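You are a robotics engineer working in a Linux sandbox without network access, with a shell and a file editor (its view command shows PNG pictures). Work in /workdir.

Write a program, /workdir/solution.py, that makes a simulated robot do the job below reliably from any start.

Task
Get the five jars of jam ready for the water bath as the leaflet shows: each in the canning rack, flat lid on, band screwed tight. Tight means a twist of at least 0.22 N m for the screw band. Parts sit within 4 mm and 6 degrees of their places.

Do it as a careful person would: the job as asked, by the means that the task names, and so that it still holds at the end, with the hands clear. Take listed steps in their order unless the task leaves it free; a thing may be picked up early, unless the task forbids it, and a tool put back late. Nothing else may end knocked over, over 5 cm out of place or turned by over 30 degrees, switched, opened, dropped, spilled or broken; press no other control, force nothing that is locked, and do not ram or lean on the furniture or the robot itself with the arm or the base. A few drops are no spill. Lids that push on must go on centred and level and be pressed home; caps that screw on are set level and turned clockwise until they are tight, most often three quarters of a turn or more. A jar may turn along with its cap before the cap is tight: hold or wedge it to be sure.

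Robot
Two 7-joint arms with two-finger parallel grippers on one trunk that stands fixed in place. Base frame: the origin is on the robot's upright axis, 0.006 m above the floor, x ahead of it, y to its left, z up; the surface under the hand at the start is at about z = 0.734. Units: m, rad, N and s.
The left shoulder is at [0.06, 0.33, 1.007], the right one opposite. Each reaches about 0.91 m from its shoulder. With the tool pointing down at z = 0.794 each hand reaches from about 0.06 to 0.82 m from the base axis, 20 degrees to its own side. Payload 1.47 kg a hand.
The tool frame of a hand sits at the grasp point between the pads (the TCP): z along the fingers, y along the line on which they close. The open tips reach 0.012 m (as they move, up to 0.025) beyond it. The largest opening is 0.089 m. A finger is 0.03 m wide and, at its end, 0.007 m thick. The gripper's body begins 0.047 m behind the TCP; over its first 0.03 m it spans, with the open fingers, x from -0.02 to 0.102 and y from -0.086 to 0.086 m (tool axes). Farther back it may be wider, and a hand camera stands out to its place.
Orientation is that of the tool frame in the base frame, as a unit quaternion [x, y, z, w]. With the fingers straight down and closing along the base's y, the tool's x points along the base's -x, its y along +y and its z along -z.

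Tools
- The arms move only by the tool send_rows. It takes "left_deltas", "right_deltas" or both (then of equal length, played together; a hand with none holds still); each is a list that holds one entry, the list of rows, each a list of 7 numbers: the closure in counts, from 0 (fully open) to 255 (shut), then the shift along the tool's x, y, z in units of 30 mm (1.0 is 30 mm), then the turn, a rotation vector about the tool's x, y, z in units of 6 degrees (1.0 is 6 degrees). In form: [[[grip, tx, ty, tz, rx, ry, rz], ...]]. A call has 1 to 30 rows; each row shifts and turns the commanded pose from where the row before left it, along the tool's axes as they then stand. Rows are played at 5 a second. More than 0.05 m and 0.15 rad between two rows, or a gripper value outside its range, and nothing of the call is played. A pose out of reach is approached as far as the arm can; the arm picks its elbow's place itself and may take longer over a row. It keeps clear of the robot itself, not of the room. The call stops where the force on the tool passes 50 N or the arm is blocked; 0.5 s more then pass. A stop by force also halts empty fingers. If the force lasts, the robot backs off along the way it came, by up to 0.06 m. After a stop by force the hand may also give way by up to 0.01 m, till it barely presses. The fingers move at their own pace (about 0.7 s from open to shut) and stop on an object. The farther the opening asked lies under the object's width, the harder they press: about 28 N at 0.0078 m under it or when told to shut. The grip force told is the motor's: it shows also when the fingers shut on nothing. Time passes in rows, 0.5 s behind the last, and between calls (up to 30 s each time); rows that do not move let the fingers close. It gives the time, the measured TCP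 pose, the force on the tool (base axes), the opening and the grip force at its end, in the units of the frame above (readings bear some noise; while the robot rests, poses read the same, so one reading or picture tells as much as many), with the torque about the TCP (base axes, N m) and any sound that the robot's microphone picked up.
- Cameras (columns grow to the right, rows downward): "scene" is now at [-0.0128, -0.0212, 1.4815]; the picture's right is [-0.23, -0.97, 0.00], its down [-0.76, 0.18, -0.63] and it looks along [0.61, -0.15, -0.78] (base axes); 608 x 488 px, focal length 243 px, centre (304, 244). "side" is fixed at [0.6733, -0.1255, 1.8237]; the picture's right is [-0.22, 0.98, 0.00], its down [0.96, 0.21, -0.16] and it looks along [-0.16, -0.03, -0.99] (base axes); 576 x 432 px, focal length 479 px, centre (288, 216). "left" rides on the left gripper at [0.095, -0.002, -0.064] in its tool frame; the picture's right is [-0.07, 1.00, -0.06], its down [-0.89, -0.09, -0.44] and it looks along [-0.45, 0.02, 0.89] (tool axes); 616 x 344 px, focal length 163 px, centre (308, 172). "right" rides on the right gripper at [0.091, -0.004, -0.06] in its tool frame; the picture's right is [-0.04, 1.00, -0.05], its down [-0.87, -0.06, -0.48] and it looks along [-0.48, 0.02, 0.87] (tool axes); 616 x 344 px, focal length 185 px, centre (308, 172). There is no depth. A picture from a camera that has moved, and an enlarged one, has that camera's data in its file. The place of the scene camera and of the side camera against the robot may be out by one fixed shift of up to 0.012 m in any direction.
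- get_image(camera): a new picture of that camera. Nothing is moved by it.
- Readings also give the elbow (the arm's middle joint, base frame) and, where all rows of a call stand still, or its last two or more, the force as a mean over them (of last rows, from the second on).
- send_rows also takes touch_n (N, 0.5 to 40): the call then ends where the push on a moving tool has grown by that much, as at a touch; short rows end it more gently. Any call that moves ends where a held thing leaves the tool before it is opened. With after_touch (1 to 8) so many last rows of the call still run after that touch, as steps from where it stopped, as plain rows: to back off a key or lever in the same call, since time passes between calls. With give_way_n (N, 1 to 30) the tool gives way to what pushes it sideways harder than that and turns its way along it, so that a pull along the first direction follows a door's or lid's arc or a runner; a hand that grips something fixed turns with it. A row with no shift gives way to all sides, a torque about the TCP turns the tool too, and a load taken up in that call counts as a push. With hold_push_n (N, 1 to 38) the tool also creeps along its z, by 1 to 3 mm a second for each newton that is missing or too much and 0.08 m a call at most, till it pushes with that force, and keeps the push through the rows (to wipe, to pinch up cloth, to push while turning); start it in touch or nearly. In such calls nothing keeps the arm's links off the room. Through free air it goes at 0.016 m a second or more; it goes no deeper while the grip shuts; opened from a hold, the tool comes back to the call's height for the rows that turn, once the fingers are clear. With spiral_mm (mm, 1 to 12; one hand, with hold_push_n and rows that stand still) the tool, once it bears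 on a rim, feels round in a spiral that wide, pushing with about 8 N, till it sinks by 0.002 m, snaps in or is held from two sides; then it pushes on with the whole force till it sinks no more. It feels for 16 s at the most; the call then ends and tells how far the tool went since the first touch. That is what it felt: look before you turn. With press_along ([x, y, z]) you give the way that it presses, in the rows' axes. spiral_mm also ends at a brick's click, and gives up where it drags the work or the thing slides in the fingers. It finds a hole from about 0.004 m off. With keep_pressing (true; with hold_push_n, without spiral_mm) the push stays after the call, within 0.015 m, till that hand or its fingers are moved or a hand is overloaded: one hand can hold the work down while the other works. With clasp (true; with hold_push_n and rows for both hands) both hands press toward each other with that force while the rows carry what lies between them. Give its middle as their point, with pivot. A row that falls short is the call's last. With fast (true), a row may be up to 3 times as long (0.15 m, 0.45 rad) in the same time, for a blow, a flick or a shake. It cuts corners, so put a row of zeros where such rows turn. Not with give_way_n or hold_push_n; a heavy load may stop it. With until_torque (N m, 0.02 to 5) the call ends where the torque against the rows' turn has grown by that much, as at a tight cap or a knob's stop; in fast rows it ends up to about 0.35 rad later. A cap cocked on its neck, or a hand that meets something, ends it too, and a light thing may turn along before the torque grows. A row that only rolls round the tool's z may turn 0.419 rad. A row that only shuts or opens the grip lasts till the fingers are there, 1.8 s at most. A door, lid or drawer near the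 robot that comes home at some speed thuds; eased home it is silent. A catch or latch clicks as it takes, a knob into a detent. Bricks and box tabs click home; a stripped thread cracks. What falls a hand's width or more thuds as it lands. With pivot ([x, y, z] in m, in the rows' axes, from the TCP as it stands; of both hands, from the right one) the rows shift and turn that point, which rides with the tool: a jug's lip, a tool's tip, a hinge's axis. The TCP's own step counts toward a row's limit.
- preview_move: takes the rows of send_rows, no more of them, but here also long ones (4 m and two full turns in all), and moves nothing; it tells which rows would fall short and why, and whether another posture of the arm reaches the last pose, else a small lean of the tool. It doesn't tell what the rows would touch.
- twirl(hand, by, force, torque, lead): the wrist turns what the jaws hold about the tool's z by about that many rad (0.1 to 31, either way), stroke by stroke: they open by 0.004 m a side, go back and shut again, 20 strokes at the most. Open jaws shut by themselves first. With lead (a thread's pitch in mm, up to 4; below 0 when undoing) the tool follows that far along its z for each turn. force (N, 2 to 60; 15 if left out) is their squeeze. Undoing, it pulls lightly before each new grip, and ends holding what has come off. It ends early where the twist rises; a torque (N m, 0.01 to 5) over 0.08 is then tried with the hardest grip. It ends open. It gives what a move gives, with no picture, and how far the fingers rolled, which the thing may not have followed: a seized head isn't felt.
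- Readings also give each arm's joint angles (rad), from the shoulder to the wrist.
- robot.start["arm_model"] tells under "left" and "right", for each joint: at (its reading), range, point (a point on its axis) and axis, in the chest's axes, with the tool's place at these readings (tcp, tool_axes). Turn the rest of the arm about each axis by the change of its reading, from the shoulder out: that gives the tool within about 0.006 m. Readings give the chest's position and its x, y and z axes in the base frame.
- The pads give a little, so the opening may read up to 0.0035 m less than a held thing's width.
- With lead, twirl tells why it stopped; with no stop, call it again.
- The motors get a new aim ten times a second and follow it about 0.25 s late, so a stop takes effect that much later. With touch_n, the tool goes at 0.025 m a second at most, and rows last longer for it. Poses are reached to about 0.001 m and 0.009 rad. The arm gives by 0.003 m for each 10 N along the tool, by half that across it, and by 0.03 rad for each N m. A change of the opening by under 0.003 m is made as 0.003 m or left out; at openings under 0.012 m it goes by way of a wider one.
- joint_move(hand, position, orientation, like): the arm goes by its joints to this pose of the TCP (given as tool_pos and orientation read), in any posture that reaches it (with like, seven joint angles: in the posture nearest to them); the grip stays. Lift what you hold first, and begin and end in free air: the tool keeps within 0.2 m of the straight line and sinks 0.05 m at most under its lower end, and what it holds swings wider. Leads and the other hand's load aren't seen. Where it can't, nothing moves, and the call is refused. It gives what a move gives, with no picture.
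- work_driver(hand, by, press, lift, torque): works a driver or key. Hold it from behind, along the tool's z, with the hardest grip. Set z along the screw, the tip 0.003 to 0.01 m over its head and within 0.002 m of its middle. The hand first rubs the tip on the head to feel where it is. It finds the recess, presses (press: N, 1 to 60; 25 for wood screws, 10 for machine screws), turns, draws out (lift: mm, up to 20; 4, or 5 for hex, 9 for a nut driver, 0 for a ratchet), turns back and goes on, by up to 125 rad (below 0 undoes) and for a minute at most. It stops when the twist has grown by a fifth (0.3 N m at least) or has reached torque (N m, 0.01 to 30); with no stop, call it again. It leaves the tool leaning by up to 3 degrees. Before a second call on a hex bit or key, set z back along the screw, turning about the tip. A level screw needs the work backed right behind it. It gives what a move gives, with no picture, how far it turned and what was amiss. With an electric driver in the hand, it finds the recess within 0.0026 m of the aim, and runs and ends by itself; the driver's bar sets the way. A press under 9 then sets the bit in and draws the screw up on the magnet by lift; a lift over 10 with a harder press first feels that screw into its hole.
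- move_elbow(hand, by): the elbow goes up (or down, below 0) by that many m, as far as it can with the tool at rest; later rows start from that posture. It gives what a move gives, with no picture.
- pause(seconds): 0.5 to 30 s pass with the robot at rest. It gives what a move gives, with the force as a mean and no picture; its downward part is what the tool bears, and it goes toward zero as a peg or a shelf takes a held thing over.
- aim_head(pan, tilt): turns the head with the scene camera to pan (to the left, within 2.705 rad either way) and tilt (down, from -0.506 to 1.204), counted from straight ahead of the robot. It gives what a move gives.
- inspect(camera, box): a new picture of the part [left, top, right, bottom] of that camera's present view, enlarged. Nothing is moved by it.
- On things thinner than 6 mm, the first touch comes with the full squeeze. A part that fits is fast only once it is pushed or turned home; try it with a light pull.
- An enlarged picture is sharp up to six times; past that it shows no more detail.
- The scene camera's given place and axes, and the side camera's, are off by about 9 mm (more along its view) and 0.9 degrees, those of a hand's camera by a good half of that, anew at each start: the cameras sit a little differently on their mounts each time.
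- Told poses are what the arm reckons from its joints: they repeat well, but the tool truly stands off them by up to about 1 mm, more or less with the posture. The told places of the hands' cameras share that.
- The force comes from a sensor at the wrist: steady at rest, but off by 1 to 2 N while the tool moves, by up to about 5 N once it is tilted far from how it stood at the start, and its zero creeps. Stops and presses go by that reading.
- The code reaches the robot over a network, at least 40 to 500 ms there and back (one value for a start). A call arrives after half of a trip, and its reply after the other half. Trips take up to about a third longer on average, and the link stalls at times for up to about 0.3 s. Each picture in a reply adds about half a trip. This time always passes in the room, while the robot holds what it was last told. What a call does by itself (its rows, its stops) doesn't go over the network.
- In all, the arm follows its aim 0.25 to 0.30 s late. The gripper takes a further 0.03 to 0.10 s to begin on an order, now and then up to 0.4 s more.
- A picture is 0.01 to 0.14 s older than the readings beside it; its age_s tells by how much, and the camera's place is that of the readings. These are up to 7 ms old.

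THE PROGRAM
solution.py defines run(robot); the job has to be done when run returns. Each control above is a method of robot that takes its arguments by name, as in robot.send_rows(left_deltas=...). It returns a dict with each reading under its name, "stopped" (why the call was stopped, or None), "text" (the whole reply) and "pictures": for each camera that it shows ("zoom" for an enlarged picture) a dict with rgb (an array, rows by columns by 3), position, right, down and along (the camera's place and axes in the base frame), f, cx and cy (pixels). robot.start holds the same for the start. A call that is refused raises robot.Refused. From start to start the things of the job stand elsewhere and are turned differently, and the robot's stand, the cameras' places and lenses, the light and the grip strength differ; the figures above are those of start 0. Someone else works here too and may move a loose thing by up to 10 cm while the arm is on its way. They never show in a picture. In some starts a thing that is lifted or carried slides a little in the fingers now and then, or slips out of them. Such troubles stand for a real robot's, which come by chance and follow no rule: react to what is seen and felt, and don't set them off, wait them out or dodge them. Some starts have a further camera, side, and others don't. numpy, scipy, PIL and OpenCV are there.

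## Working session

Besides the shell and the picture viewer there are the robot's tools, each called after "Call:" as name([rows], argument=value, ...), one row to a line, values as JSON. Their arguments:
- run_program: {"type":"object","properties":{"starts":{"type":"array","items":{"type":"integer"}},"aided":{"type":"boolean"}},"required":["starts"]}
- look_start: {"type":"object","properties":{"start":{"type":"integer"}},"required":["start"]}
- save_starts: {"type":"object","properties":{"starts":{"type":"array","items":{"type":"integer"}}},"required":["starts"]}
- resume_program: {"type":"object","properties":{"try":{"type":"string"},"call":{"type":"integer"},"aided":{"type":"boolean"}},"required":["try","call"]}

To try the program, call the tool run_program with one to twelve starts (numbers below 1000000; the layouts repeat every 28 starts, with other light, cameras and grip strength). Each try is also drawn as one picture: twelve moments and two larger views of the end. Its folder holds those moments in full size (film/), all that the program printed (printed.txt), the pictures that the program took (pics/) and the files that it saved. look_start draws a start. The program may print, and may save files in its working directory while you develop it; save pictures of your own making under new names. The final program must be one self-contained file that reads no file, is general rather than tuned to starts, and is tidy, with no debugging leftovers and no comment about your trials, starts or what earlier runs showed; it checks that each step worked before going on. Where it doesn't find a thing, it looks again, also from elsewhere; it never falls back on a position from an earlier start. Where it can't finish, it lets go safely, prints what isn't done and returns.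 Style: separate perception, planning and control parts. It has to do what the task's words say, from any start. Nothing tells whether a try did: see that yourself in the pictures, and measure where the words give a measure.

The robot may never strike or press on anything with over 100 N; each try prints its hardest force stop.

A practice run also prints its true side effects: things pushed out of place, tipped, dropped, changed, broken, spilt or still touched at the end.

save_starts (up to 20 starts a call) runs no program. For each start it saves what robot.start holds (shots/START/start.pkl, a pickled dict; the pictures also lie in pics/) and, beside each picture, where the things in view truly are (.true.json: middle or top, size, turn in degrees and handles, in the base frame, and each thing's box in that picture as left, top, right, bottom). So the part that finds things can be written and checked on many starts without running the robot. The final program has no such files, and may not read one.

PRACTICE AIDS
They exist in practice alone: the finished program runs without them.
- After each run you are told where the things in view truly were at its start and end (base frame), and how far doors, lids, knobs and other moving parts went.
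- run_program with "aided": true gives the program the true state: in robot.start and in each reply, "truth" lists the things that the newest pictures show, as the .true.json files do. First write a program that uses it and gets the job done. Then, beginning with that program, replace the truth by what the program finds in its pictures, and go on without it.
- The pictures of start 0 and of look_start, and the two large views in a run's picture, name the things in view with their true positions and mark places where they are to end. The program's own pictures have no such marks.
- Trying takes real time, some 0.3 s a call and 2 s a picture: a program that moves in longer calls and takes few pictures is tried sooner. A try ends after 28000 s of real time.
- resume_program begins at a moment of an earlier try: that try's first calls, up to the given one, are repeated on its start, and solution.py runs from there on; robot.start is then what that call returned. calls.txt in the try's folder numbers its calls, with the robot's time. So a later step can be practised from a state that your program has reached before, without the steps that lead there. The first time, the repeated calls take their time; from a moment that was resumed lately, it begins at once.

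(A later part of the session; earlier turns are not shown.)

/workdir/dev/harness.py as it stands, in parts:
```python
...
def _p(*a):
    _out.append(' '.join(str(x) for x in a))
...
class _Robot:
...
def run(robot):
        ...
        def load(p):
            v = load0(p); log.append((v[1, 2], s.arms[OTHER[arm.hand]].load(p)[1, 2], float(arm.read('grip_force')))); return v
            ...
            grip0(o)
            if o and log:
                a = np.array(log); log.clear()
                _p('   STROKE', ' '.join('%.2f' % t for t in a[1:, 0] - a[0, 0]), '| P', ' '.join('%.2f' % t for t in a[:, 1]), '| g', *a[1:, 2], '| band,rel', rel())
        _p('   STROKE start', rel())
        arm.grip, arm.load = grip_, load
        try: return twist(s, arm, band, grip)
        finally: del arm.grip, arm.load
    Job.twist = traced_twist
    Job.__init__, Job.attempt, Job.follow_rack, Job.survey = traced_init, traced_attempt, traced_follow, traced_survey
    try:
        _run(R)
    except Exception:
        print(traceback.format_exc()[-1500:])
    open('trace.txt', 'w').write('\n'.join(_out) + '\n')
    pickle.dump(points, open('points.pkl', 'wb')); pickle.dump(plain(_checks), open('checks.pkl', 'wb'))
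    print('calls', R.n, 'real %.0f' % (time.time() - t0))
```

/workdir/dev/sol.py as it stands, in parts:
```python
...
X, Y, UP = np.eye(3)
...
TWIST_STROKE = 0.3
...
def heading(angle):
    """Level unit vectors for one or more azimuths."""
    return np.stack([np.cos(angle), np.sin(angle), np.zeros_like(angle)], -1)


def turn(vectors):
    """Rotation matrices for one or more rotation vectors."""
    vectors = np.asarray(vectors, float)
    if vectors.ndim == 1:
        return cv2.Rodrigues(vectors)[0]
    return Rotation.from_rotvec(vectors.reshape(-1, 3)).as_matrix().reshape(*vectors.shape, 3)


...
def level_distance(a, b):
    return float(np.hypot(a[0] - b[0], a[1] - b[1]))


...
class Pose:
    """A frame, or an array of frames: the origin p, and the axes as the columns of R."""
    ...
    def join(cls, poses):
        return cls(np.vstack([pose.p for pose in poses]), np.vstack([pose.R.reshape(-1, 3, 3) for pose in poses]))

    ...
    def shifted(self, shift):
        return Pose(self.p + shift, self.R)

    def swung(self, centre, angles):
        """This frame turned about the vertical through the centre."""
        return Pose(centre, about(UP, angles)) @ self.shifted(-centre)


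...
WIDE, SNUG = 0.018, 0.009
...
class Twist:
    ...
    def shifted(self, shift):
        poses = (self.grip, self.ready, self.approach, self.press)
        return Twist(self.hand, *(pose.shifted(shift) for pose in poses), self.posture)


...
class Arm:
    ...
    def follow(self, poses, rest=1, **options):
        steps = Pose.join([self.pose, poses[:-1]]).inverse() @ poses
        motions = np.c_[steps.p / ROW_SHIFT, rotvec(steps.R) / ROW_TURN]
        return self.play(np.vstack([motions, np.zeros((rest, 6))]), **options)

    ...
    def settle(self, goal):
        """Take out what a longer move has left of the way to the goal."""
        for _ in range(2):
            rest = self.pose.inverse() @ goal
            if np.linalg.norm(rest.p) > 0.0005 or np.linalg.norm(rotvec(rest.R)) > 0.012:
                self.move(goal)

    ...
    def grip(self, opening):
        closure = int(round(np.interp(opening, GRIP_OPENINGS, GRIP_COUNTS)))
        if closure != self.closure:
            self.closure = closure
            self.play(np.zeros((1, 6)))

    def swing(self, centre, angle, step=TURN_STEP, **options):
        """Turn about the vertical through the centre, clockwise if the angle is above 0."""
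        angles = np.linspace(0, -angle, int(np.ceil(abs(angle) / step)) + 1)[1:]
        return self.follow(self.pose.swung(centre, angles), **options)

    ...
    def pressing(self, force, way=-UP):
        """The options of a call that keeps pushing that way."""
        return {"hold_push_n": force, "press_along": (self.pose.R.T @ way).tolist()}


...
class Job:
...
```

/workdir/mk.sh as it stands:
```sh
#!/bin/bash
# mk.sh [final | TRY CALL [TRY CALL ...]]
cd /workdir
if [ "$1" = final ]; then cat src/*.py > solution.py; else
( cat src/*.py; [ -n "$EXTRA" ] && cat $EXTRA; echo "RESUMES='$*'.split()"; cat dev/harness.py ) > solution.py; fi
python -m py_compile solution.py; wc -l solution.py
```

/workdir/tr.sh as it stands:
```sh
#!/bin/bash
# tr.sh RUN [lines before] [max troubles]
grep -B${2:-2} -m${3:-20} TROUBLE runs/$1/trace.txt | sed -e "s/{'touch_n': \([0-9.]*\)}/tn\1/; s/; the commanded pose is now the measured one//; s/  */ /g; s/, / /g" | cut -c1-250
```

```bash
cd /workdir && cat > dev/jam.py <<'E'
import sys,re,glob,numpy as np
np.set_printoptions(precision=2,suppress=True,linewidth=220)
g=lambda l,k:np.array(eval(re.search(k+r' (\[[^\]]*\])',l)[1]))
w=lambda x:(x+180)%360-180
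rows=[]
for d in sorted(glob.glob('/workdir/runs/021*')):
    seq=[]
    for l in open(d+'/trace.txt'):
        l=l.replace('np.float64','')
        if 'twist>' in l: seq.append(l)
        if 'STROKE' in l:
            m=re.search(r'\(+([-\d.nan]+)\)?, \(?([-\d.nan]+)\)+\s*$',l); b,rel=float(m[1]),float(m[2])
            if 'start' in l: done=False;k=0
            elif not done:
                k+=1
                adv=w(rel-r0); t=[float(x) for x in l.split('|')[0].split()[1:]]
                i=[j for j,x in enumerate(seq) if 'twist>grip' in x][0]
                F=np.array([g(x,' F') for x in seq[i:]]); T=np.array([g(x,' T') for x in seq[i:]]); o=[float(re.search(r' o (\S+)',x)[1])*1000 for x in seq[i:-1]]
                F-=F[-1];T-=T[-1]
                if adv<12: rows.append((adv>=3,'%s k%d %s adv %d band %d t %s T0 %.2f o %s fz %s side %s'%(d[-2:],k,seq[0].split()[2],adv,w(b0-b),np.array(t),T[0,2],np.array(o)-min(o),F[:4,2].round(),np.hypot(*F[:4,:2].T).round())))
                done=adv>=3
            b0,r0=b,rel; seq=[]
for s in (True,False):
    R=[r[1] for r in rows if r[0]==s]; print(s,len(R)); print('\n'.join(R[:26] if s else R[::2]))
E
python dev/jam.py
```

```text
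True 23
t0 k1 r adv 7 band 9 t [0.32 0.16 0.39] T0 0.02 o [0.8 0.8 0.3 0. ] fz [2. 1. 2. 2.] side [2. 3. 3. 0.]
t0 k2 r adv 7 band 16 t [0.31 0.4  0.43] T0 0.02 o [0. 0. 0. 0.] fz [1. 1. 2. 3.] side [1. 1. 1. 1.]
t1 k4 l adv 5 band 16 t [0.38 0.29 0.33] T0 0.02 o [0. 0. 0. 0.] fz [2. 2. 2. 2.] side [2. 4. 3. 3.]
12 k2 r adv 5 band 6 t [0.3  0.36 0.21] T0 0.03 o [0. 0. 0. 0.] fz [ 0.  0. -0. -0.] side [3. 4. 5. 3.]
12 k1 r adv 6 band 17 t [0.33 0.39 0.35] T0 0.00 o [0. 0. 0. 0.] fz [0. 0. 0. 0.] side [2. 3. 3. 3.]
14 k1 r adv 8 band 9 t [0.11 0.15 0.52] T0 -0.01 o [1.  1.  0.7 0. ] fz [ 1. -0.  2.  2.] side [2. 1. 5. 6.]
16 k2 r adv 6 band 16 t [0.34 0.42 0.44] T0 -0.01 o [0. 0. 0. 0.] fz [1. 1. 1. 2.] side [3. 3. 3. 1.]
16 k2 r adv 6 band 11 t [0.2  0.38 0.44] T0 0.00 o [0.4 0.4 0.  0. ] fz [2. 1. 1. 2.] side [2. 3. 3. 2.]
16 k1 r adv 7 band 16 t [0.17 0.43 0.48] T0 -0.01 o [0. 0. 0. 0.] fz [2. 2. 2. 2.] side [1. 2. 2. 3.]
17 k1 l adv 5 band 17 t [0.34 0.31 0.33] T0 0.00 o [0. 0. 0. 0.] fz [2. 1. 2. 1.] side [2. 2. 2. 2.]
17 k1 l adv 6 band 16 t [0.31 0.36 0.38] T0 -0.03 o [0. 0. 0. 0.] fz [-0.  0.  0.  0.] side [1. 3. 2. 2.]
t3 k3 r adv 4 band 16 t [0.31 0.26 0.23] T0 0.00 o [0. 0. 0. 0.] fz [0. 0. 0. 0.] side [2. 3. 1. 1.]
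t3 k2 r adv 5 band 6 t [0.28 0.23 0.07] T0 0.03 o [0.5 0.5 0.5 0. ] fz [1. 1. 2. 1.] side [2. 3. 1. 1.]
t3 k1 l adv 7 band 17 t [0.31 0.35 0.32] T0 0.09 o [0. 0. 0. 0.] fz [ 0. -0.  0.  0.] side [2. 3. 3. 3.]
t3 k3 r adv 5 band 6 t [0.32 0.09 0.32] T0 0.07 o [0.7 0.7 0.2 0. ] fz [-0.  0. -0.  0.] side [2. 2. 2. 3.]
37 k1 l adv 4 band 16 t [0.16 0.46 0.39] T0 -0.01 o [0. 0. 0. 0.] fz [3. 3. 2. 4.] side [2. 2. 1. 0.]
t4 k2 r adv 5 band 9 t [0.25 0.32 0.28] T0 -0.05 o [0. 0. 0. 0.] fz [ 0.  1. -0.  0.] side [2. 5. 4. 4.]
t4 k1 l adv 9 band 10 t [0.27 0.41 0.34] T0 0.00 o [0.  0.  0.5 0.5] fz [-0. -0. -0. -0.] side [3. 3. 3. 3.]
t4 k1 r adv 6 band 6 t [0.29 0.22 0.32] T0 -0.04 o [0.7 0.7 0.2 0. ] fz [ 2.  2.  2. -0.] side [1. 3. 2. 3.]
t4 k1 r adv 7 band 10 t [0.16 0.32 0.4 ] T0 -0.01 o [0.7 0.2 0.  0. ] fz [2. 2. 2. 0.] side [1. 2. 2. 3.]
t6 k1 r adv 5 band 5 t [0.33 0.23 0.05] T0 -0.01 o [0.7 0.7 0.7 0. ] fz [0. 0. 1. 1.] side [3. 3. 2. 2.]
t8 k2 l adv 5 band 16 t [0.35 0.38 0.41] T0 0.04 o [0. 0. 0. 0.] fz [1. 2. 2. 3.] side [3. 2. 3. 3.]
t8 k1 l adv 7 band 16 t [0.35 0.5  0.42] T0 0.01 o [0. 0. 0. 0.] fz [2. 2. 2. 2.] side [2. 2. 2. 2.]
False 82
t0 k1 r adv 0 band 7 t [0.41 0.3  0.45] T0 0.01 o [0.8 0.8 0.8 0. ] fz [1. 2. 2. 2.] side [1. 1. 3. 2.]
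t0 k1 r adv 0 band 10 t [0.2  0.5  0.45] T0 0.02 o [0.8 0.  0.  0. ] fz [1. 2. 2. 0.] side [2. 0. 1. 4.]
t0 k1 r adv 1 band 4 t [0.45 0.3  0.46] T0 0.02 o [0.8 0.8 0.8 0. ] fz [2. 2. 0. 1.] side [2. 2. 2. 2.]
t0 k2 r adv 0 band 16 t [0.44 0.39 0.42] T0 0.05 o [0. 0. 0. 0.] fz [2. 2. 2. 3.] side [3. 2. 1. 1.]
t1 k2 l adv -1 band 16 t [0.33 0.19 0.26] T0 0.03 o [0. 0. 0. 0.] fz [ 0.  0. -0. -0.] side [2. 3. 2. 3.]
t1 k1 l adv 0 band 10 t [0.12 0.41 0.37] T0 0.01 o [0.7 0.  0.  0. ] fz [ 0.  0.  0. -0.] side [2. 2. 3. 3.]
t1 k1 r adv 0 band 16 t [0.39 0.34 0.34] T0 -0.01 o [0. 0. 0. 0.] fz [-0. -0. -0. -0.] side [2. 2. 2. 3.]
t1 k1 l adv 0 band 17 t [0.3  0.28 0.31] T0 0.03 o [0. 0. 0. 0.] fz [2. 2. 2. 2.] side [1. 2. 2. 2.]
t1 k1 l adv 0 band 13 t [0.31 0.29 0.32] T0 0.00 o [0.3 0.  0.  0. ] fz [-0.  0.  1.  2.] side [3. 2. 3. 2.]
12 k1 r adv -1 band 7 t [0.32 0.37 0.21] T0 -0.01 o [0.  0.6 0.6 0.6] fz [1. 2. 3. 0.] side [2. 2. 0. 2.]
12 k1 r adv 0 band 1 t [0.3  0.13 0.4 ] T0 0.02 o [1.2 1.2 0.6 0. ] fz [0. 0. 2. 1.] side [3. 3. 2. 3.]
12 k2 r adv -1 band 8 t [0.4  0.36 0.29] T0 0.02 o [0.  0.6 0.6 0.6] fz [2. 0. 0. 0.] side [1. 0. 2. 2.]
12 k1 r adv -1 band 6 t [0.15 0.35 0.43] T0 0.02 o [0.9 0.3 0.  0. ] fz [ 2.  2. -0. -0.] side [2. 1. 2. 2.]
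13 k1 r adv 0 band 16 t [0.35 0.38 0.37] T0 -0.02 o [0. 0. 0. 0.] fz [1. 1. 2. 1.] side [2. 2. 1. 3.]
13 k1 r adv 0 band 15 t [0.39 0.37 0.38] T0 -0.02 o [0. 0. 0. 0.] fz [2. 1. 3. 2.] side [3. 2. 2. 2.]
13 k1 r adv 0 band 8 t [0.11 0.43 0.45] T0 -0.01 o [0.8 0.4 0.  0. ] fz [1. 1. 2. 2.] side [2. 3. 0. 3.]
13 k1 l adv 0 band 16 t [0.09 0.19 0.34] T0 0.00 o [0. 0. 0. 0.] fz [2. 1. 2. 2.] side [2. 2. 0. 1.]
13 k3 l adv 0 band 8 t [0.14 0.37 0.35] T0 0.03 o [0.8 0.4 0.  0. ] fz [0. 0. 1. 1.] side [2. 2. 3. 3.]
13 k2 r adv -1 band 3 t [0.34 0.17 0.4 ] T0 -0.03 o [0.8 0.8 0.4 0. ] fz [2. 1. 0. 0.] side [2. 3. 3. 3.]
14 k2 r adv 0 band 16 t [0.45 0.45 0.43] T0 0.00 o [0. 0. 0. 0.] fz [1. 3. 1. 2.] side [1. 1. 3. 3.]
14 k2 l adv 0 band 16 t [0.4  0.4  0.39] T0 0.02 o [0. 0. 0. 0.] fz [1. 0. 0. 0.] side [3. 2. 3. 2.]
16 k1 r adv 1 band 15 t [0.41 0.4  0.43] T0 -0.01 o [0.  0.  0.  0.3] fz [-0.  0.  0.  0.] side [2. 3. 2. 1.]
16 k2 r adv 0 band 15 t [0.52 0.53 0.43] T0 0.04 o [0.6 0.6 0.  0. ] fz [-0. -0.  0. -0.] side [3. 3. 2. 2.]
17 k2 l adv 0 band 16 t [0.39 0.38 0.35] T0 0.03 o [0. 0. 0. 0.] fz [1. 2. 2. 2.] side [2. 3. 3. 3.]
17 k2 l adv 0 band 17 t [0.16 0.21 0.25] T0 -0.02 o [0. 0. 0. 0.] fz [2. 2. 4. 3.] side [2. 2. 0. 1.]
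17 k4 l adv 0 band 17 t [0.24 0.24 0.21] T0 0.02 o [0. 0. 0. 0.] fz [2. 0. 0. 0.] side [1. 2. 2. 3.]
17 k6 l adv 1 band 11 t [0.15 0.32 0.31] T0 0.03 o [0.7 0.5 0.  0. ] fz [ 0.  0. -0.  0.] side [1. 2. 2. 3.]
17 k1 r adv 0 band 14 t [0.39 0.43 0.37] T0 0.00 o [0.5 0.  0.  0. ] fz [-0.  0. -0. -0.] side [3. 4. 3. 2.]
t3 k1 r adv 0 band 16 t [0.24 0.33 0.27] T0 0.04 o [0. 0. 0. 0.] fz [1. 1. 2. 2.] side [2. 2. 1. 1.]
t3 k1 r adv 0 band 16 t [0.35 0.3  0.31] T0 0.01 o [0. 0. 0. 0.] fz [-0.  0. -0. -0.] side [2. 3. 4. 3.]
t3 k2 r adv 0 band 17 t [0.34 0.22 0.38] T0 0.02 o [0. 0. 0. 0.] fz [0. 0. 0. 0.] side [2. 2. 1. 2.]
t3 k2 r adv 0 band 16 t [0.37 0.36 0.32] T0 0.03 o [0. 0. 0. 0.] fz [2. 2. 2. 2.] side [2. 2. 3. 2.]
t4 k1 r adv 0 band 14 t [0.36 0.48 0.4 ] T0 -0.01 o [0.2 0.  0.  0. ] fz [2. 2. 3. 1.] side [1. 1. 0. 3.]
t6 k1 l adv -1 band 15 t [0.42 0.42 0.36] T0 0.01 o [0. 0. 0. 0.] fz [0. 0. 0. 1.] side [2. 1. 1. 2.]
t6 k1 r adv 0 band 1 t [0.35 0.24 0.38] T0 -0.01 o [1.3 1.3 1.3 0. ] fz [ 1.  0. -0.  0.] side [2. 3. 2. 3.]
t6 k1 l adv 1 band 17 t [0.47 0.48 0.47] T0 0.02 o [0. 0. 0. 0.] fz [2. 3. 2. 2.] side [2. 4. 4. 3.]
t6 k1 r adv 0 band 14 t [0.42 0.45 0.38] T0 -0.01 o [0.6 0.  0.6 0.6] fz [2. 1. 2. 2.] side [2. 2. 1. 2.]
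t6 k3 r adv 0 band 16 t [0.43 0.43 0.43] T0 -0.01 o [0. 0. 0. 0.] fz [0. 0. 0. 0.] side [3. 3. 3. 3.]
t8 k1 l adv 0 band 13 t [0.46 0.45 0.49] T0 0.01 o [0.7 0.  0.  0. ] fz [2. 1. 1. 1.] side [1. 2. 4. 3.]
t8 k1 l adv 1 band 15 t [0.48 0.42 0.48] T0 0.02 o [0.7 0.  0.  0. ] fz [2. 2. 3. 3.] side [2. 1. 0. 1.]
t8 k1 l adv 0 band 8 t [0.25 0.4  0.4 ] T0 0.02 o [1.1 0.7 0.  0. ] fz [3. 0. 0. 0.] side [1. 2. 2. 2.]
```

```bash
cd /workdir
cat > dev/x_dither.py <<'E'

COUNT_DO = 2
def _open_rings(self, kind, _o=Job.open_rings):
    return _o(self, kind) if sum(kind in r for r in self.rings) < COUNT_DO else []
Job.open_rings = _open_rings
def _rel(arm, at):
    rep = arm.robot.inspect(camera=arm.hand, box=[200, 60, 420, 320]); o = []
    for k in ('screw band', 'canning jar'):
        ts = [t for t in rep['truth'] if t['name'] == k and level_distance(t['centre'], at) < 0.03]
        o.append(ts[0]['yaw'] if ts else np.nan)
    return (o[1] - o[0]) % 360
def _dither(grip, top, a0, a1, n, tilt, side):
    k = np.arange(1, n + 1); fade = np.minimum(1, np.minimum(k, n - k) / 2)[:, None]
    ways = heading(k * np.pi / 3) * fade
    return Pose(top + side * ways, turn(tilt * ways)) @ grip.swung(top, -np.linspace(a0, a1, n + 1)[1:]).shifted(-top)
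_count = [0]
def _twist(self, arm, band, grip):
    top = band.top; r0 = _rel(arm, top)
    def state(z): return '%d:%.0f' % (100 * (arm.load(top) - z)[1, 2], (_rel(arm, top) - r0 + 180) % 360 - 180)
    def take(pose):
        arm.grip(2 * band.radius + SNUG); arm.settle(pose); z = arm.load(top); arm.grip(0.0); return z
    names = ['tilt', 'side', 'push', 'rev', 'plain', 'pull']
    first = int(abs(top[0]) * 1e5) % 6
    for trial in range(12):
        name, out = names[(first + trial) % 6], []
        if trial:
            z = take(grip.swung(top, -TWIST_STROKE)); arm.swing(top, -TWIST_STROKE, 0.05, rest=0); out.append('R' + state(z))
            z = take(grip); arm.swing(top, TWIST_STROKE, 0.025, rest=0); out.append('F' + state(z))
        z = take(grip); arm.swing(top, 0.1, 0.025, rest=0); out.append('f' + state(z))
        if name == 'tilt': arm.follow(_dither(grip, top, 0.1, 0.3, 20, 0.02, 0.0), rest=0)
        if name == 'side': arm.follow(_dither(grip, top, 0.1, 0.3, 20, 0.0, 0.0013), rest=0)
        if name == 'plain': arm.follow(_dither(grip, top, 0.1, 0.3, 20, 0.0, 0.0), rest=0)
        if name == 'push': arm.follow(_dither(grip, top, 0.1, 0.3, 20, 0.0, 0.0), rest=0, **arm.pressing(9.0))
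        if name == 'pull': arm.follow(_dither(grip, top, 0.1, 0.3, 20, 0.0, 0.0).shifted(0.002 * UP), rest=0)
        if name == 'rev': arm.follow(grip.swung(top, -np.interp(np.arange(1, 21), [0, 3, 9, 12, 20], [0.1, 0.05, 0.18, 0.13, 0.3])), rest=0)
        out.append('V' + state(z))
        _p('   X', trial, name, *out)
    arm.grip(2 * band.radius + SNUG)
    return 0.3
Job.twist = _twist
Job.report = lambda self: None
E
sed -i 's/^    Job.twist = traced_twist/    if twist.__name__ == "twist": Job.twist = traced_twist/' dev/harness.py
sed -i 's/np.degrees(np.arcsin(Rotation.from_quat(rep\[h + .\_orientation.\]).as_matrix()\[2, :2\]))/np.degrees(np.arcsin(np.clip(Rotation.from_quat(rep[h + "_orientation"]).as_matrix()[2, :2], -1, 1)))/' dev/harness.py
EXTRA=dev/x_dither.py ./mk.sh
```

```text
1871 solution.py
```

Call:
run_program(starts=[0,1,4,6,17], aided=true)

```text
start 0: the program ran to its end; ended at 2733 s after 1668 calls; force stops 1, the hardest at 98 N; side effects: none; picture: runs/024_start0/film.png
truly, at the start (base frame, m): canning rack middle [0.596, -0.201, 0.76], turned -87.0 degrees; canning jar middle [0.786, 0.159, 0.77], turned 74.0 degrees; flat lid middle [0.641, -0.407, 0.756], turned -82.0 degrees; canning jar middle [0.629, 0.003, 0.774], turned -155.0 degrees; flat lid middle [0.636, -0.496, 0.756], turned 123.0 degrees; canning jar middle [0.6, 0.114, 0.774], turned -48.0 degrees; flat lid middle [0.541, -0.405, 0.756], turned -88.0 degrees; canning jar middle [0.715, 0.101, 0.774], turned 56.0 degrees; flat lid middle [0.538, -0.497, 0.756], turned -112.0 degrees; canning jar middle [0.444, -0.095, 0.766], turned -56.0 degrees; flat lid middle [0.451, -0.412, 0.756], turned -119.0 degrees; screw band middle [0.659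, 0.22, 0.749], turned 131.0 degrees; screw band middle [0.523, 0.208, 0.749], turned 38.0 degrees; screw band middle [0.484, 0.085, 0.747], turned 79.0 degrees; screw band middle [0.555, -0.604, 0.749], turned 20.0 degrees; screw band middle [0.425, -0.568, 0.749], turned 88.0 degrees
truly, at the end (base frame, m): canning rack middle [0.601, -0.188, 0.76], turned -90.0 degrees; canning jar middle [0.786, 0.159, 0.77], turned 74.0 degrees; flat lid middle [0.641, -0.407, 0.756], turned -82.0 degrees; canning jar middle [0.624, 0.003, 0.774], turned -153.0 degrees; flat lid middle [0.544, -0.144, 0.804], turned 69.0 degrees; canning jar middle [0.6, 0.114, 0.774], turned -48.0 degrees; flat lid middle [0.674, -0.188, 0.804], turned -50.0 degrees; canning jar middle [0.544, -0.144, 0.773], turned -57.0 degrees; flat lid middle [0.538, -0.497, 0.756], turned -112.0 degrees; canning jar middle [0.673, -0.188, 0.773], turned -56.0 degrees; flat lid middle [0.451, -0.412, 0.756], turned -119.0 degrees; screw band middle [0.659, 0.22, 0.749], turned 131.0 degrees; screw band middle [0.523, 0.208, 0.749], turned 38.0 degrees; screw band middle [0.673, -0.188, 0.801], turned 147.0 degrees; screw band middle [0.552, -0.606, 0.749], turned 24.0 degrees; screw band middle [0.544, -0.144, 0.801], turned -152.0 degrees
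Trouble: stopped in row 6 (right hand): the held thing left the tool; the commanded pose is now the measured one
Trouble: stopped in row 11 (left hand): the force on the tool passed its limit at 98 N (the readings are from after the stop); the commanded pose is now the measured one
Trouble: the band doesn't sit well
Trouble: the band doesn't sit well
Trouble: the right hand met something on its way
Trouble: the band doesn't go down to its place
Trouble: the band doesn't go down to its place
Trouble: the band doesn't go down to its place
Trouble: the band doesn't go down to its place
Trouble: the band doesn't go down to its place
Trouble: the band doesn't go down to its place
Trouble: the band doesn't go down to its place
Trouble: the band doesn't go down to its place
calls 1668 real 4817

start 1: the program ran to its end; ended at 2158 s after 1360 calls; force stops 0; side effects: none; picture: runs/024_start1/film.png
truly, at the start (base frame, m): canning rack middle [0.592, 0.036, 0.772], turned -89.0 degrees; canning jar middle [0.646, 0.357, 0.786], turned 42.0 degrees; flat lid middle [0.652, -0.208, 0.767], turned 78.0 degrees; canning jar middle [0.529, 0.224, 0.786], turned -161.0 degrees; flat lid middle [0.649, -0.289, 0.767], turned -99.0 degrees; canning jar middle [0.517, 0.293, 0.786], turned 138.0 degrees; flat lid middle [0.559, -0.213, 0.767], turned -62.0 degrees; canning jar middle [0.422, 0.058, 0.778], turned -65.0 degrees; flat lid middle [0.555, -0.297, 0.767], turned -76.0 degrees; canning jar middle [0.448, 0.172, 0.783], turned -130.0 degrees; flat lid middle [0.466, -0.207, 0.767], turned -125.0 degrees; screw band middle [0.513, 0.505, 0.753], turned -97.0 degrees; screw band middle [0.411, 0.343, 0.761], turned -126.0 degrees; screw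 band middle [0.346, 0.431, 0.757], turned 16.0 degrees; screw band middle [0.505, -0.427, 0.758], turned 38.0 degrees; screw band middle [0.574, -0.378, 0.761], turned 62.0 degrees
truly, at the end (base frame, m): canning rack middle [0.599, 0.035, 0.772], turned -93.0 degrees; canning jar middle [0.646, 0.357, 0.786], turned 42.0 degrees; flat lid middle [0.652, -0.208, 0.767], turned 78.0 degrees; canning jar middle [0.529, 0.224, 0.786], turned -161.0 degrees; flat lid middle [0.649, -0.289, 0.767], turned -99.0 degrees; canning jar middle [0.546, 0.081, 0.785], turned 90.0 degrees; flat lid middle [0.547, 0.081, 0.816], turned -60.0 degrees; canning jar middle [0.625, 0.099, 0.785], turned 19.0 degrees; flat lid middle [0.555, -0.297, 0.767], turned -76.0 degrees; canning jar middle [0.448, 0.172, 0.783], turned -130.0 degrees; flat lid middle [0.625, 0.099, 0.816], turned 49.0 degrees; screw band middle [0.546, 0.081, 0.812], turned -100.0 degrees; screw band middle [0.411, 0.343, 0.761], turned -126.0 degrees; screw band middle [0.625, 0.099, 0.813], turned 58.0 degrees; screw band middle [0.505, -0.427, 0.758], turned 38.0 degrees; screw band middle [0.574, -0.378, 0.761], turned 62.0 degrees
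Trouble: the band doesn't sit well
Trouble: the band doesn't sit well
Trouble: the band doesn't sit well
calls 1360 real 4525

start 4: the program ran to its end; ended at 1136 s after 727 calls; force stops 0; side effects: none; picture: runs/024_start4/film.png
truly, at the start (base frame, m): canning rack middle [0.547, -0.2, 0.764], turned -85.0 degrees; canning jar middle [0.664, 0.177, 0.778], turned -30.0 degrees; flat lid middle [0.594, -0.391, 0.76], turned -135.0 degrees; canning jar middle [0.394, -0.086, 0.769], turned -59.0 degrees; flat lid middle [0.577, -0.485, 0.76], turned 85.0 degrees; canning jar middle [0.533, 0.13, 0.778], turned 179.0 degrees; flat lid middle [0.508, -0.373, 0.76], turned 90.0 degrees; canning jar middle [0.413, 0.024, 0.778], turned -112.0 degrees; flat lid middle [0.483, -0.462, 0.76], turned -88.0 degrees; canning jar middle [0.61, 0.348, 0.769], turned 89.0 degrees; flat lid middle [0.407, -0.354, 0.76], turned 43.0 degrees; screw band middle [0.63, 0.087, 0.754], turned -57.0 degrees; screw band middle [0.428, 0.262, 0.754], turned -9.0 degrees; screw band middle [0.397, 0.137, 0.754], turned 14.0 degrees; screw band middle [0.355, -0.493, 0.754], turned 50.0 degrees; screw band middle [0.356, -0.226, 0.746], turned -171.0 degrees
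truly, at the end (base frame, m): canning rack middle [0.55, -0.192, 0.764], turned -86.0 degrees; canning jar middle [0.664, 0.177, 0.778], turned -30.0 degrees; flat lid middle [0.594, -0.391, 0.76], turned -135.0 degrees; canning jar middle [0.618, -0.188, 0.776], turned 65.0 degrees; flat lid middle [0.577, -0.485, 0.76], turned 85.0 degrees; canning jar middle [0.533, 0.13, 0.778], turned 179.0 degrees; flat lid middle [0.499, -0.237, 0.806], turned -76.0 degrees; canning jar middle [0.498, -0.238, 0.776], turned 32.0 degrees; flat lid middle [0.618, -0.188, 0.806], turned 87.0 degrees; canning jar middle [0.61, 0.348, 0.769], turned 89.0 degrees; flat lid middle [0.407, -0.354, 0.76], turned 43.0 degrees; screw band middle [0.63, 0.087, 0.754], turned -57.0 degrees; screw band middle [0.428, 0.262, 0.754], turned -9.0 degrees; screw band middle [0.498, -0.238, 0.802], turned -130.0 degrees; screw band middle [0.355, -0.493, 0.754], turned 50.0 degrees; screw band middle [0.618, -0.188, 0.802], turned 70.0 degrees
calls 727 real 2456

start 6: the program ran to its end; ended at 1189 s after 738 calls; force stops 0; side effects: none; picture: runs/024_start6/film.png
truly, at the start (base frame, m): canning rack middle [0.643, -0.006, 0.776], turned -95.0 degrees; canning jar middle [0.75, 0.283, 0.783], turned 80.0 degrees; flat lid middle [0.727, -0.214, 0.77], turned -82.0 degrees; canning jar middle [0.659, 0.222, 0.791], turned 109.0 degrees; flat lid middle [0.732, -0.302, 0.77], turned -79.0 degrees; canning jar middle [0.569, 0.314, 0.791], turned -136.0 degrees; flat lid middle [0.641, -0.222, 0.77], turned 107.0 degrees; canning jar middle [0.479, 0.085, 0.783], turned 174.0 degrees; flat lid middle [0.643, -0.317, 0.77], turned 88.0 degrees; canning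 jar middle [0.465, -0.061, 0.783], turned -60.0 degrees; flat lid middle [0.553, -0.23, 0.77], turned -69.0 degrees; screw band middle [0.565, 0.201, 0.764], turned 160.0 degrees; screw band middle [0.439, 0.302, 0.764], turned -128.0 degrees; screw band middle [0.556, 0.508, 0.756], turned -9.0 degrees; screw band middle [0.621, -0.457, 0.761], turned -6.0 degrees; screw band middle [0.725, -0.387, 0.764], turned -1.0 degrees
truly, at the end (base frame, m): canning rack middle [0.644, -0.008, 0.776], turned -95.0 degrees; canning jar middle [0.75, 0.283, 0.783], turned 80.0 degrees; flat lid middle [0.727, -0.214, 0.77], turned -82.0 degrees; canning jar middle [0.576, -0.05, 0.79], turned -81.0 degrees; flat lid middle [0.732, -0.302, 0.77], turned -79.0 degrees; canning jar middle [0.584, 0.045, 0.79], turned 26.0 degrees; flat lid middle [0.585, 0.045, 0.825], turned -29.0 degrees; canning jar middle [0.479, 0.085, 0.783], turned 174.0 degrees; flat lid middle [0.576, -0.051, 0.825], turned -42.0 degrees; canning jar middle [0.465, -0.061, 0.783], turned -60.0 degrees; flat lid middle [0.553, -0.23, 0.77], turned -69.0 degrees; screw band middle [0.584, 0.045, 0.821], turned 122.0 degrees; screw band middle [0.576, -0.05, 0.821], turned 132.0 degrees; screw band middle [0.556, 0.508, 0.756], turned -9.0 degrees; screw band middle [0.621, -0.457, 0.761], turned -6.0 degrees; screw band middle [0.725, -0.387, 0.764], turned -1.0 degrees
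Trouble: the band isn't where it should be
calls 738 real 2242

start 17: the program ran to its end; ended at 1716 s after 1011 calls; force stops 0; side effects: none; picture: runs/024_start17/film.png
truly, at the start (base frame, m): canning rack middle [0.55, 0.087, 0.761], turned -83.0 degrees; canning jar middle [0.608, 0.33, 0.775], turned -113.0 degrees; flat lid middle [0.651, -0.153, 0.756], turned 105.0 degrees; canning jar middle [0.551, 0.497, 0.775], turned -148.0 degrees; flat lid middle [0.621, -0.228, 0.756], turned -117.0 degrees; canning jar middle [0.488, 0.356, 0.775], turned 45.0 degrees; flat lid middle [0.558, -0.132, 0.756], turned 103.0 degrees; canning jar middle [0.59, 0.26, 0.775], turned 43.0 degrees; flat lid middle [0.542, -0.208, 0.756], turned -94.0 degrees; canning jar middle [0.386, 0.317, 0.775], turned -132.0 degrees; flat lid middle [0.471, -0.102, 0.756], turned -88.0 degrees; screw band middle [0.454, 0.495, 0.746], turned 158.0 degrees; screw band middle [0.443, 0.586, 0.741], turned 169.0 degrees; screw band middle [0.376, 0.054, 0.741], turned -129.0 degrees; screw band middle [0.359, -0.143, 0.741], turned 4.0 degrees; screw band middle [0.602, -0.443, 0.741], turned -22.0 degrees
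truly, at the end (base frame, m): canning rack middle [0.554, 0.079, 0.761], turned -86.0 degrees; canning jar middle [0.629, 0.085, 0.775], turned -123.0 degrees; flat lid middle [0.651, -0.153, 0.756], turned 105.0 degrees; canning jar middle [0.574, 0.152, 0.775], turned -29.0 degrees; flat lid middle [0.621, -0.228, 0.756], turned -117.0 degrees; canning jar middle [0.488, 0.356, 0.775], turned 45.0 degrees; flat lid middle [0.574, 0.152, 0.808], turned -68.0 degrees; canning jar middle [0.59, 0.26, 0.775], turned 43.0 degrees; flat lid middle [0.542, -0.208, 0.756], turned -94.0 degrees; canning jar middle [0.386, 0.317, 0.775], turned -132.0 degrees; flat lid middle [0.629, 0.085, 0.808], turned -47.0 degrees; screw band middle [0.454, 0.495, 0.746], turned 158.0 degrees; screw band middle [0.443, 0.586, 0.741], turned 169.0 degrees; screw band middle [0.574, 0.152, 0.804], turned -101.0 degrees; screw band middle [0.629, 0.085, 0.804], turned 173.0 degrees; screw band middle [0.602, -0.443, 0.741], turned -22.0 degrees
Trouble: the band doesn't sit well
calls 1011 real 3511
```

```bash
cd /workdir && for d in runs/024*; do echo $d; grep '   X' $d/trace.txt | sed 's/   X //' | awk '{ if ($1==0) printf "\n"; $1=""; printf "%s |", $0 }'; echo; done
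```

```text
runs/024_start0

 push f40:0 V31:1 | rev R-33:0 F38:0 f43:0 V42:0 | plain R-33:0 F35:0 f33:0 V32:1 | pull R-37:0 F36:1 f34:0 V28:0 | tilt R-34:0 F33:6 f33:6 V26:6 | side R-5:-9 F34:-1 f24:-1 V28:-1 | push R-3:-15 F30:-2 f34:-1 V41:0 | rev R-3:-8 F32:-1 f33:-1 V35:-1 | plain R1:-10 F16:-2 f14:-1 V29:-2 | pull R-5:-16 F30:-2 f29:-1 V28:-1 | tilt R-5:-16 F32:-2 f31:-1 V27:-1 | side R-6:-14 F31:-1 f30:-1 V9:-1 |
 rev f28:0 V41:0 |
 push f14:6 V53:9 | rev R-7:-8 F19:9 f40:9 V40:9 | plain R-4:1 F38:9 f40:9 V44:10 | pull R-5:0 F39:9 f45:9 V38:9 | tilt R0:-7 F6:10 f29:14 V37:17 | side R0:3 F37:10 f38:9 V43:10 | push R-4:-3 F32:9 f31:9 V46:9 | rev R-1:-4 F38:10 f31:14 V32:15 | plain R-22:13 F40:16 f36:16 V36:16 | pull R-35:16 F39:16 f35:17 V29:16 | tilt R-16:16 F32:16 f31:16 V30:17 | side R-30:16 F32:17 f33:17 V35:17 |
 pull f17:0 V38:3 | tilt R-28:1 F28:1 f45:1 V37:1 | side R-32:2 F29:1 f34:1 V30:2 | push R-37:2 F36:1 f34:1 V29:2 | rev R-41:2 F24:1 f39:2 V37:2 | plain R-37:2 F35:1 f37:2 V37:2 | pull R-28:2 F34:2 f33:2 V29:3 | tilt R-29:2 F33:2 f37:2 V30:2 | side R-3:2 F16:2 f17:2 V15:2 | push R-26:2 F24:2 f24:2 V32:3 | rev R-31:2 F29:2 f27:2 V32:2 | plain R-35:2 F25:3 f26:2 V29:2 |
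runs/024_start1

 plain f8:6 V4:17 | pull R-1:0 F1:17 f3:22 V6:33 | tilt R3:17 F8:33 f29:38 V29:43 | side R-1:34 F25:38 f26:38 V29:38 | push R-26:37 F27:37 f28:38 V10:38 | rev R-30:37 F26:38 f25:38 V29:38 | plain R-32:38 F36:38 f29:38 V30:38 | pull R-31:38 F27:38 f24:38 V22:38 | tilt R-31:39 F19:38 f28:39 V19:38 | side R-26:38 F21:39 f24:39 V20:38 | push R-30:38 F23:38 f26:39 V29:38 | rev R-24:39 F25:38 f24:38 V20:38 |
 rev f28:0 V35:-1 | plain R-36:0 F30:-1 f36:0 V31:0 | pull R-3:-4 F30:-2 f33:-1 V27:-1 | tilt R-2:-10 F27:-1 f33:-1 V13:-1 | side R0:-17 F13:-2 f37:-1 V32:-1 | push R0:-15 F35:-1 f29:-1 V8:-1 | rev R-1:-18 F13:-3 f27:-1 V25:-1 | plain R0:-17 F26:-2 f10:-1 V10:-1 | pull R-1:-10 F28:-2 f31:-2 V23:-1 | tilt R-2:-11 F29:-2 f26:-1 V22:-2 | side R0:-17 F17:-2 f31:-2 V26:-2 | push R0:-16 F30:-2 f28:-2 V9:-1 |
 side f32:3 V30:3 | push R-3:-13 F34:-2 f31:-2 V14:-1 | rev R-2:-18 F11:-3 f38:-2 V33:-1 | plain R0:-18 F37:-2 f36:-2 V22:-1 | pull R-3:-17 F16:-3 f32:-1 V36:-2 | tilt R-5:-16 F35:-2 f35:-1 V29:-2 | side R-3:-19 F25:-3 f35:-2 V43:-1 | push R-2:-13 F35:-2 f33:-2 V7:-2 | rev R-3:-19 F14:-3 f31:-2 V40:-2 | plain R-2:-16 F15:0 f32:3 V24:5 | pull R-8:-2 F31:-2 f7:-2 V31:-2 | tilt R-24:-2 F25:-2 f32:-2 V29:-2 |
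 plain f20:0 V35:0 | pull R-28:0 F34:0 f36:0 V29:0 | tilt R-31:0 F28:1 f28:1 V19:0 | side R-21:0 F31:1 f31:0 V35:0 | push R-25:1 F33:1 f33:1 V9:1 | rev R-22:1 F13:0 f27:1 V35:0 | plain R-21:0 F26:0 f31:0 V22:0 | pull R-11:1 F25:0 f25:1 V24:1 | tilt R-20:1 F20:1 f20:0 V20:0 | side R-22:1 F16:0 f21:0 V32:1 | push R-20:1 F22:0 f20:3 V13:5 | rev R-15:1 F24:4 f23:3 V16:4 |
runs/024_start17

 pull f25:0 V17:2 | tilt R-5:-11 F27:-1 f30:-1 V29:-1 | side R-3:-14 F30:-1 f29:-1 V25:-1 | push R-1:-11 F28:-1 f31:-1 V13:-1 | rev R4:-17 F15:-3 f29:-2 V38:-1 | plain R-2:-16 F28:-1 f27:-2 V21:-1 | pull R-3:-11 F27:-1 f28:-1 V21:-2 | tilt R0:-10 F21:-1 f26:-1 V23:-2 | side R-5:-9 F24:-1 f24:-2 V24:-1 | push R-4:-11 F22:-1 f23:-1 V12:-1 | rev R-1:-17 F16:-2 f12:-1 V21:-1 | plain R-3:-18 F14:-2 f30:-2 V28:-1 |
 plain f18:0 V5:0 | pull R-25:0 F22:3 f27:4 V22:4 | tilt R-42:-1 F26:0 f31:-1 V26:0 | side R-33:0 F21:-1 f26:0 V21:0 | push R-32:0 F27:-1 f31:0 V23:0 | rev R-32:0 F20:0 f27:0 V26:0 | plain R-30:0 F25:-1 f20:0 V21:-1 | pull R-20:0 F22:-1 f23:0 V20:-1 | tilt R-19:-1 F25:-1 f21:0 V21:0 | side R-6:-1 F28:0 f25:0 V30:-1 | push R-23:0 F24:-1 f23:-1 V21:-1 | rev R-23:-1 F26:-1 f10:0 V27:-1 |
 side f14:2 V11:3 | push R0:-14 F22:-2 f27:-2 V26:-2 | rev R0:-9 F30:-2 f30:-3 V30:-2 | plain R-5:-14 F25:-2 f33:-3 V31:-2 | pull R-1:-12 F29:-3 f29:-2 V19:-3 | tilt R-7:-13 F20:-3 f25:-3 V26:-3 | side R-6:-17 F31:-3 f10:-3 V24:-3 | push R-2:-20 F11:-4 f21:-3 V25:-2 | rev R-1:-11 F24:-3 f24:-2 V24:-2 | plain R0:-17 F26:-2 f22:-3 V24:-3 | pull R0:-13 F22:-3 f17:-3 V22:-3 | tilt R0:-13 F21:-3 f23:-3 V27:-2 |
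runs/024_start4

 plain f26:-1 V9:0 | pull R-3:-17 F26:-2 f26:-1 V24:0 | tilt R-5:-11 F40:-1 f26:-1 V7:-1 | side R-6:-17 F26:-2 f30:-1 V27:-1 | push R0:-16 F21:-2 f31:-1 V24:-1 | rev R-3:-9 F35:-1 f28:4 V29:6 | plain R-27:-2 F30:-1 f30:-1 V25:-1 | pull R-2:-16 F8:-3 f28:-2 V19:-1 | tilt R0:-16 F30:-1 f29:-1 V11:-1 | side R-3:-16 F26:-2 f20:-2 V26:-1 | push R-2:-18 F26:-2 f10:-2 V21:-1 | rev R-4:-13 F19:-1 f26:-1 V23:-1 |
 push f31:6 V44:9 | rev R-9:-6 F40:1 f31:5 V22:7 | plain R-7:-10 F42:1 f36:0 V39:0 | pull R-1:-16 F27:-1 f34:1 V26:1 | tilt R-54:-19 F10:-3 f27:-1 V27:0 | side R-40:-16 F16:1 f28:4 V28:5 | push R-15:-5 F47:6 f35:5 V32:5 | rev R-23:-9 F36:3 f38:6 V34:7 | plain R-34:6 F38:6 f31:6 V19:6 | pull R-9:-1 F34:5 f38:5 V31:6 | tilt R-2:-5 F11:2 f35:4 V32:5 | side R-8:-11 F28:3 f28:4 V38:6 |
runs/024_start6

 pull f46:0 V42:0 | tilt R-3:-16 F39:-1 f28:0 V38:0 | side R-2:-17 F43:-1 f39:0 V33:-1 | push R1:-17 F34:-1 f46:-1 V26:-1 | rev R1:-16 F4:-4 f38:-1 V22:-1 | plain R-2:-17 F20:-2 f41:-1 V43:0 | pull R-5:-16 F36:-1 f24:-1 V37:-1 | tilt R-2:-17 F41:-1 f35:-1 V32:0 | side R-1:-18 F29:-1 f32:-1 V8:-1 | push R-4:-17 F17:-2 f38:-1 V16:-1 | rev R-4:-17 F14:-2 f39:-1 V40:0 | plain R-6:-12 F43:-1 f29:3 V8:4 |
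 tilt f24:0 V48:0 | side R-2:-12 F40:0 f34:-1 V41:-1 | push R-2:-18 F31:-1 f40:-1 V27:-1 | rev R-4:-18 F26:-2 f41:-1 V16:-1 | plain R-2:-17 F21:-2 f40:-1 V17:-1 | pull R-1:-17 F11:-2 f41:-1 V36:-1 | tilt R-2:-13 F40:-1 f33:0 V31:-1 | side R-3:-17 F32:-1 f31:-1 V25:-1 | push R-2:-18 F24:-2 f38:-1 V7:0 | rev R-5:-18 F15:-3 f46:-1 V47:-1 | plain R-3:-15 F38:-1 f31:0 V12:-1 | pull R2:-17 F26:-1 f37:0 V34:0 |
```

```bash
cd /workdir
./tr.sh 024_start0 7 3 | cut -c1-260; grep -h "hold_push_n': 9" runs/024_start{6,17}/trace.txt | awk '{print $1,$3,$8,$9,$10,$11,$12,$13,$14}'
```

```text
#75 t123 r pick>approach>feel 12 tn4.0 [0.6303 0.0027 0.847] F [0.2 0.3 -0.4] T [-0.05 0.0 -0.01] R [0.2 0.5] o 0.0724 0.0 q [ 0.5 0.8 0. 1.3 -0. 1.1 -0.7] 
 #76 fit pick>check>look jar [629.4 2.8 806.4] moved [-0.2 0.3 -0.3] tilt 0.4 score 0.70 jar | ERR [ 0.6 -0.2 0.1] tilt 0 yaw -155 jar -155.0
#77 t125 r pick>settle>move 2 [0.629 0.0024 0.8465] F [0.0 0.1 -0.6] T [-0.02 -0.01 -0.01] R [-0.4 0.1] o 0.0724 0.0 q [ 0.5 0.8 0. 1.3 -0. 1.1 -0.7] 
#78 t129 r pick>feel 17 tn3.0 [0.6289 0.0027 0.7971] F [0.2 0.0 -0.2] T [0.0 0.01 -0.02] R [0.2 0.5] o 0.0724 0.0 q [ 0.5 0.8 0. 1.3 -0. 1. -0.7] 
 #79 fit pick>check>look jar [629.2 2.5 805.6] moved [-0.2 -0.3 -0.8] tilt 0.6 score 0.58 None | ERR [ 0.5 -0.4 -0.7] tilt 0 yaw -155 jar -155.0
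#80 t131 r pick>grip 1 [0.629 0.0027 0.7974] F [0.0 0.2 -0.2] T [-0.08 -0.01 -0.02] R [0.2 0.5] o 0.0548 27.9 q [ 0.5 0.8 0. 1.3 -0. 1. -0.7] 
#81 t133 r pick>rise>move 9 [0.6286 0.0015 0.87] F [0.1 -0.3 -0.4] T [0.04 0.01 -0.01] R [0.4 0.4] o 0.0 21.7 q [ 0.5 0.7 0.1 1.3 -0. 1.1 -0.7] STOP:stopped in row 6 (right hand): the held thing left the tool 
!! TROUBLE #81 stopped in row 6 (right hand): the held thing left the tool
--
#550 t908 r tighten>grip 1 [0.5364 -0.1633 0.8163] F [0.1 0.8 -0.1] T [-0.12 0.0 -0.03] R [-16.4 -0.3] o 0.064 0.1 q [0.3 0.3 0. 2.3 0.5 0.5 1.9] [('stops so far' '1 the hardest at 98 N')]
#551 t910 l tighten>move 6 [0.5465 -0.1418 0.8483] F [-0.9 0.5 0.3] T [0.03 -0.07 0.13] R [66.4 0. ] o 0.0184 0.0 q [ 0.3 0.9 0.2 1.4 1.2 1.1 -2.2] [('stops so far' '1 the hardest at 98 N')]
#552 t911 l tighten>move 3 [0.558 -0.1046 0.8505] F [-1.0 0.8 0.6] T [0.05 -0.09 0.15] R [65.8 0.1] o 0.0181 0.1 q [ 0.3 0.8 0.2 1.5 1.2 1.2 -2.2] [('stops so far' '1 the hardest at 98 N')]
#553 t913 l tighten>move 6 [0.5786 -0.0485 0.9098] F [-1.1 0.4 0.5] T [0.06 -0.1 0.15] R [65.8 0. ] o 0.0184 0.0 q [ 0.2 0.7 0.2 1.5 1.1 1.3 -2.1] [('stops so far' '1 the hardest at 98 N')]
#554 t916 l tighten>park>travel>go joint_move [0.3299 0.3796 1.1201] F [-0.6 0.7 0.1] T [-0.08 -0.09 -0.02] R [ 0.1 -0.1] o 0.0184 0.1 q [-0.2 -0.7 -0. 2.2 -0. 1.6 -0.7] [('stops so far' '1 the hardest at 98 N')]
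#555 t917 r tighten>rise>move 3 [0.5374 -0.1635 0.8442] F [-0.3 0.8 -0.5] T [-0.1 -0.06 -0.04] R [-16.4 -0.3] o 0.064 0.1 q [0.3 0.2 0. 2.2 0.4 0.5 1.9] [('stops so far' '1 the hardest at 98 N')]
#556 t919 r tighten>move 5 [0.5114 -0.171 0.9036] F [-0.2 0.7 -0.6] T [-0.1 -0.04 -0.03] R [-15.9 -0.3] o 0.064 0.0 q [0.2 0. 0. 2.2 0.4 0.8 1.8] [('stops so far' '1 the hardest at 98 N')]
!! TROUBLE #556 stopped in row 11 (left hand): the force on the tool passed its limit at 98 N (the readings are from after the stop)
--
#802 t1302 r tighten>rise>move 3 [0.5351 -0.1648 0.8425] F [-0.4 0.9 -0.3] T [-0.13 -0.07 -0.04] R [-23. 0.1] o 0.064 0.1 q [0.2 0.2 0.1 2.3 0.6 0.6 1.6] [('stops so far' '1 the hardest at 98 N')]
#803 t1303 r tighten>move 5 [0.5123 -0.1748 0.9038] F [-0.5 0.7 -0.2] T [-0.11 -0.07 -0.04] R [-23. 0.3] o 0.064 0.1 q [0.1 0.1 0. 2.2 0.5 0.9 1.4] [('stops so far' '1 the hardest at 98 N')]
 #804 fit tighten>confirm>look band [ 541.5 -151.5 806.9] moved [ 2.5 10.1 -0.6] tilt 0.3 score 0.81 band | ERR [ 0.5 -0.6 -1.5] tilt 0 yaw 38 jar 131.0
#805 t1308 r tighten>confirm>visit>travel>go joint_move [0.5208 -0.195 0.9028] F [-0.7 0.9 -0.3] T [-0.15 -0.12 -0.02] R [3.1 4.9] o 0.064 0.1 q [ 0.1 0. 0.1 2.2 -0. 0.8 -1.1] [('stops so far' '1 the hardest at 98 N')]
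 #806 fit tighten>confirm>look band [ 541.9 -151.5 806.2] moved [ 2.9 10.1 -1.3] tilt 3.3 score 0.87 band | ERR [ 0.9 -1. -2.2] tilt 0 yaw 38 jar 131.0
#807 t1312 r tighten>confirm>visit>travel>go joint_move [0.5046 -0.1468 0.903] F [-0.3 0.8 0.0] T [-0.14 -0.04 -0.01] R [ 3.3 -5. ] o 0.064 0.1 q [ 0.2 0. 0.1 2.2 -0. 0.8 1.1] [('stops so far' '1 the hardest at 98 N')]
 #808 fit tighten>confirm>look band [ 542.1 -151.6 807.3] moved [ 3.2 10. -0.2] tilt 1.0 score 0.84 band | ERR [ 1. -0.5 -1. ] tilt 0 yaw 38 jar 131.0
!! TROUBLE #808 the band doesn't sit well
#341 r [0.5818, 0.0412, 0.8287] F [-0.9, 0.1, 7.8]
#451 r [0.5807, 0.0411, 0.8287] F [0.5, 0.4, 7.5]
#566 l [0.5777, -0.0432, 0.8293] F [-1.0, 1.4, 8.3]
#676 l [0.5779, -0.0412, 0.8297] F [-2.9, 0.6, 8.7]
#330 l [0.6283, 0.1029, 0.8142] F [-5.2, -0.8, 9.1]
#438 l [0.629, 0.1026, 0.8132] F [-3.3, -1.0, 7.2]
#583 l [0.5736, 0.166, 0.8148] F [-3.6, 0.3, 8.5]
#700 l [0.5742, 0.166, 0.8152] F [0.6, -0.3, 7.9]
#810 l [0.5764, 0.1646, 0.8157] F [-5.2, 1.3, 8.7]
#925 l [0.5776, 0.1646, 0.8158] F [-2.1, 0.6, 6.9]
```

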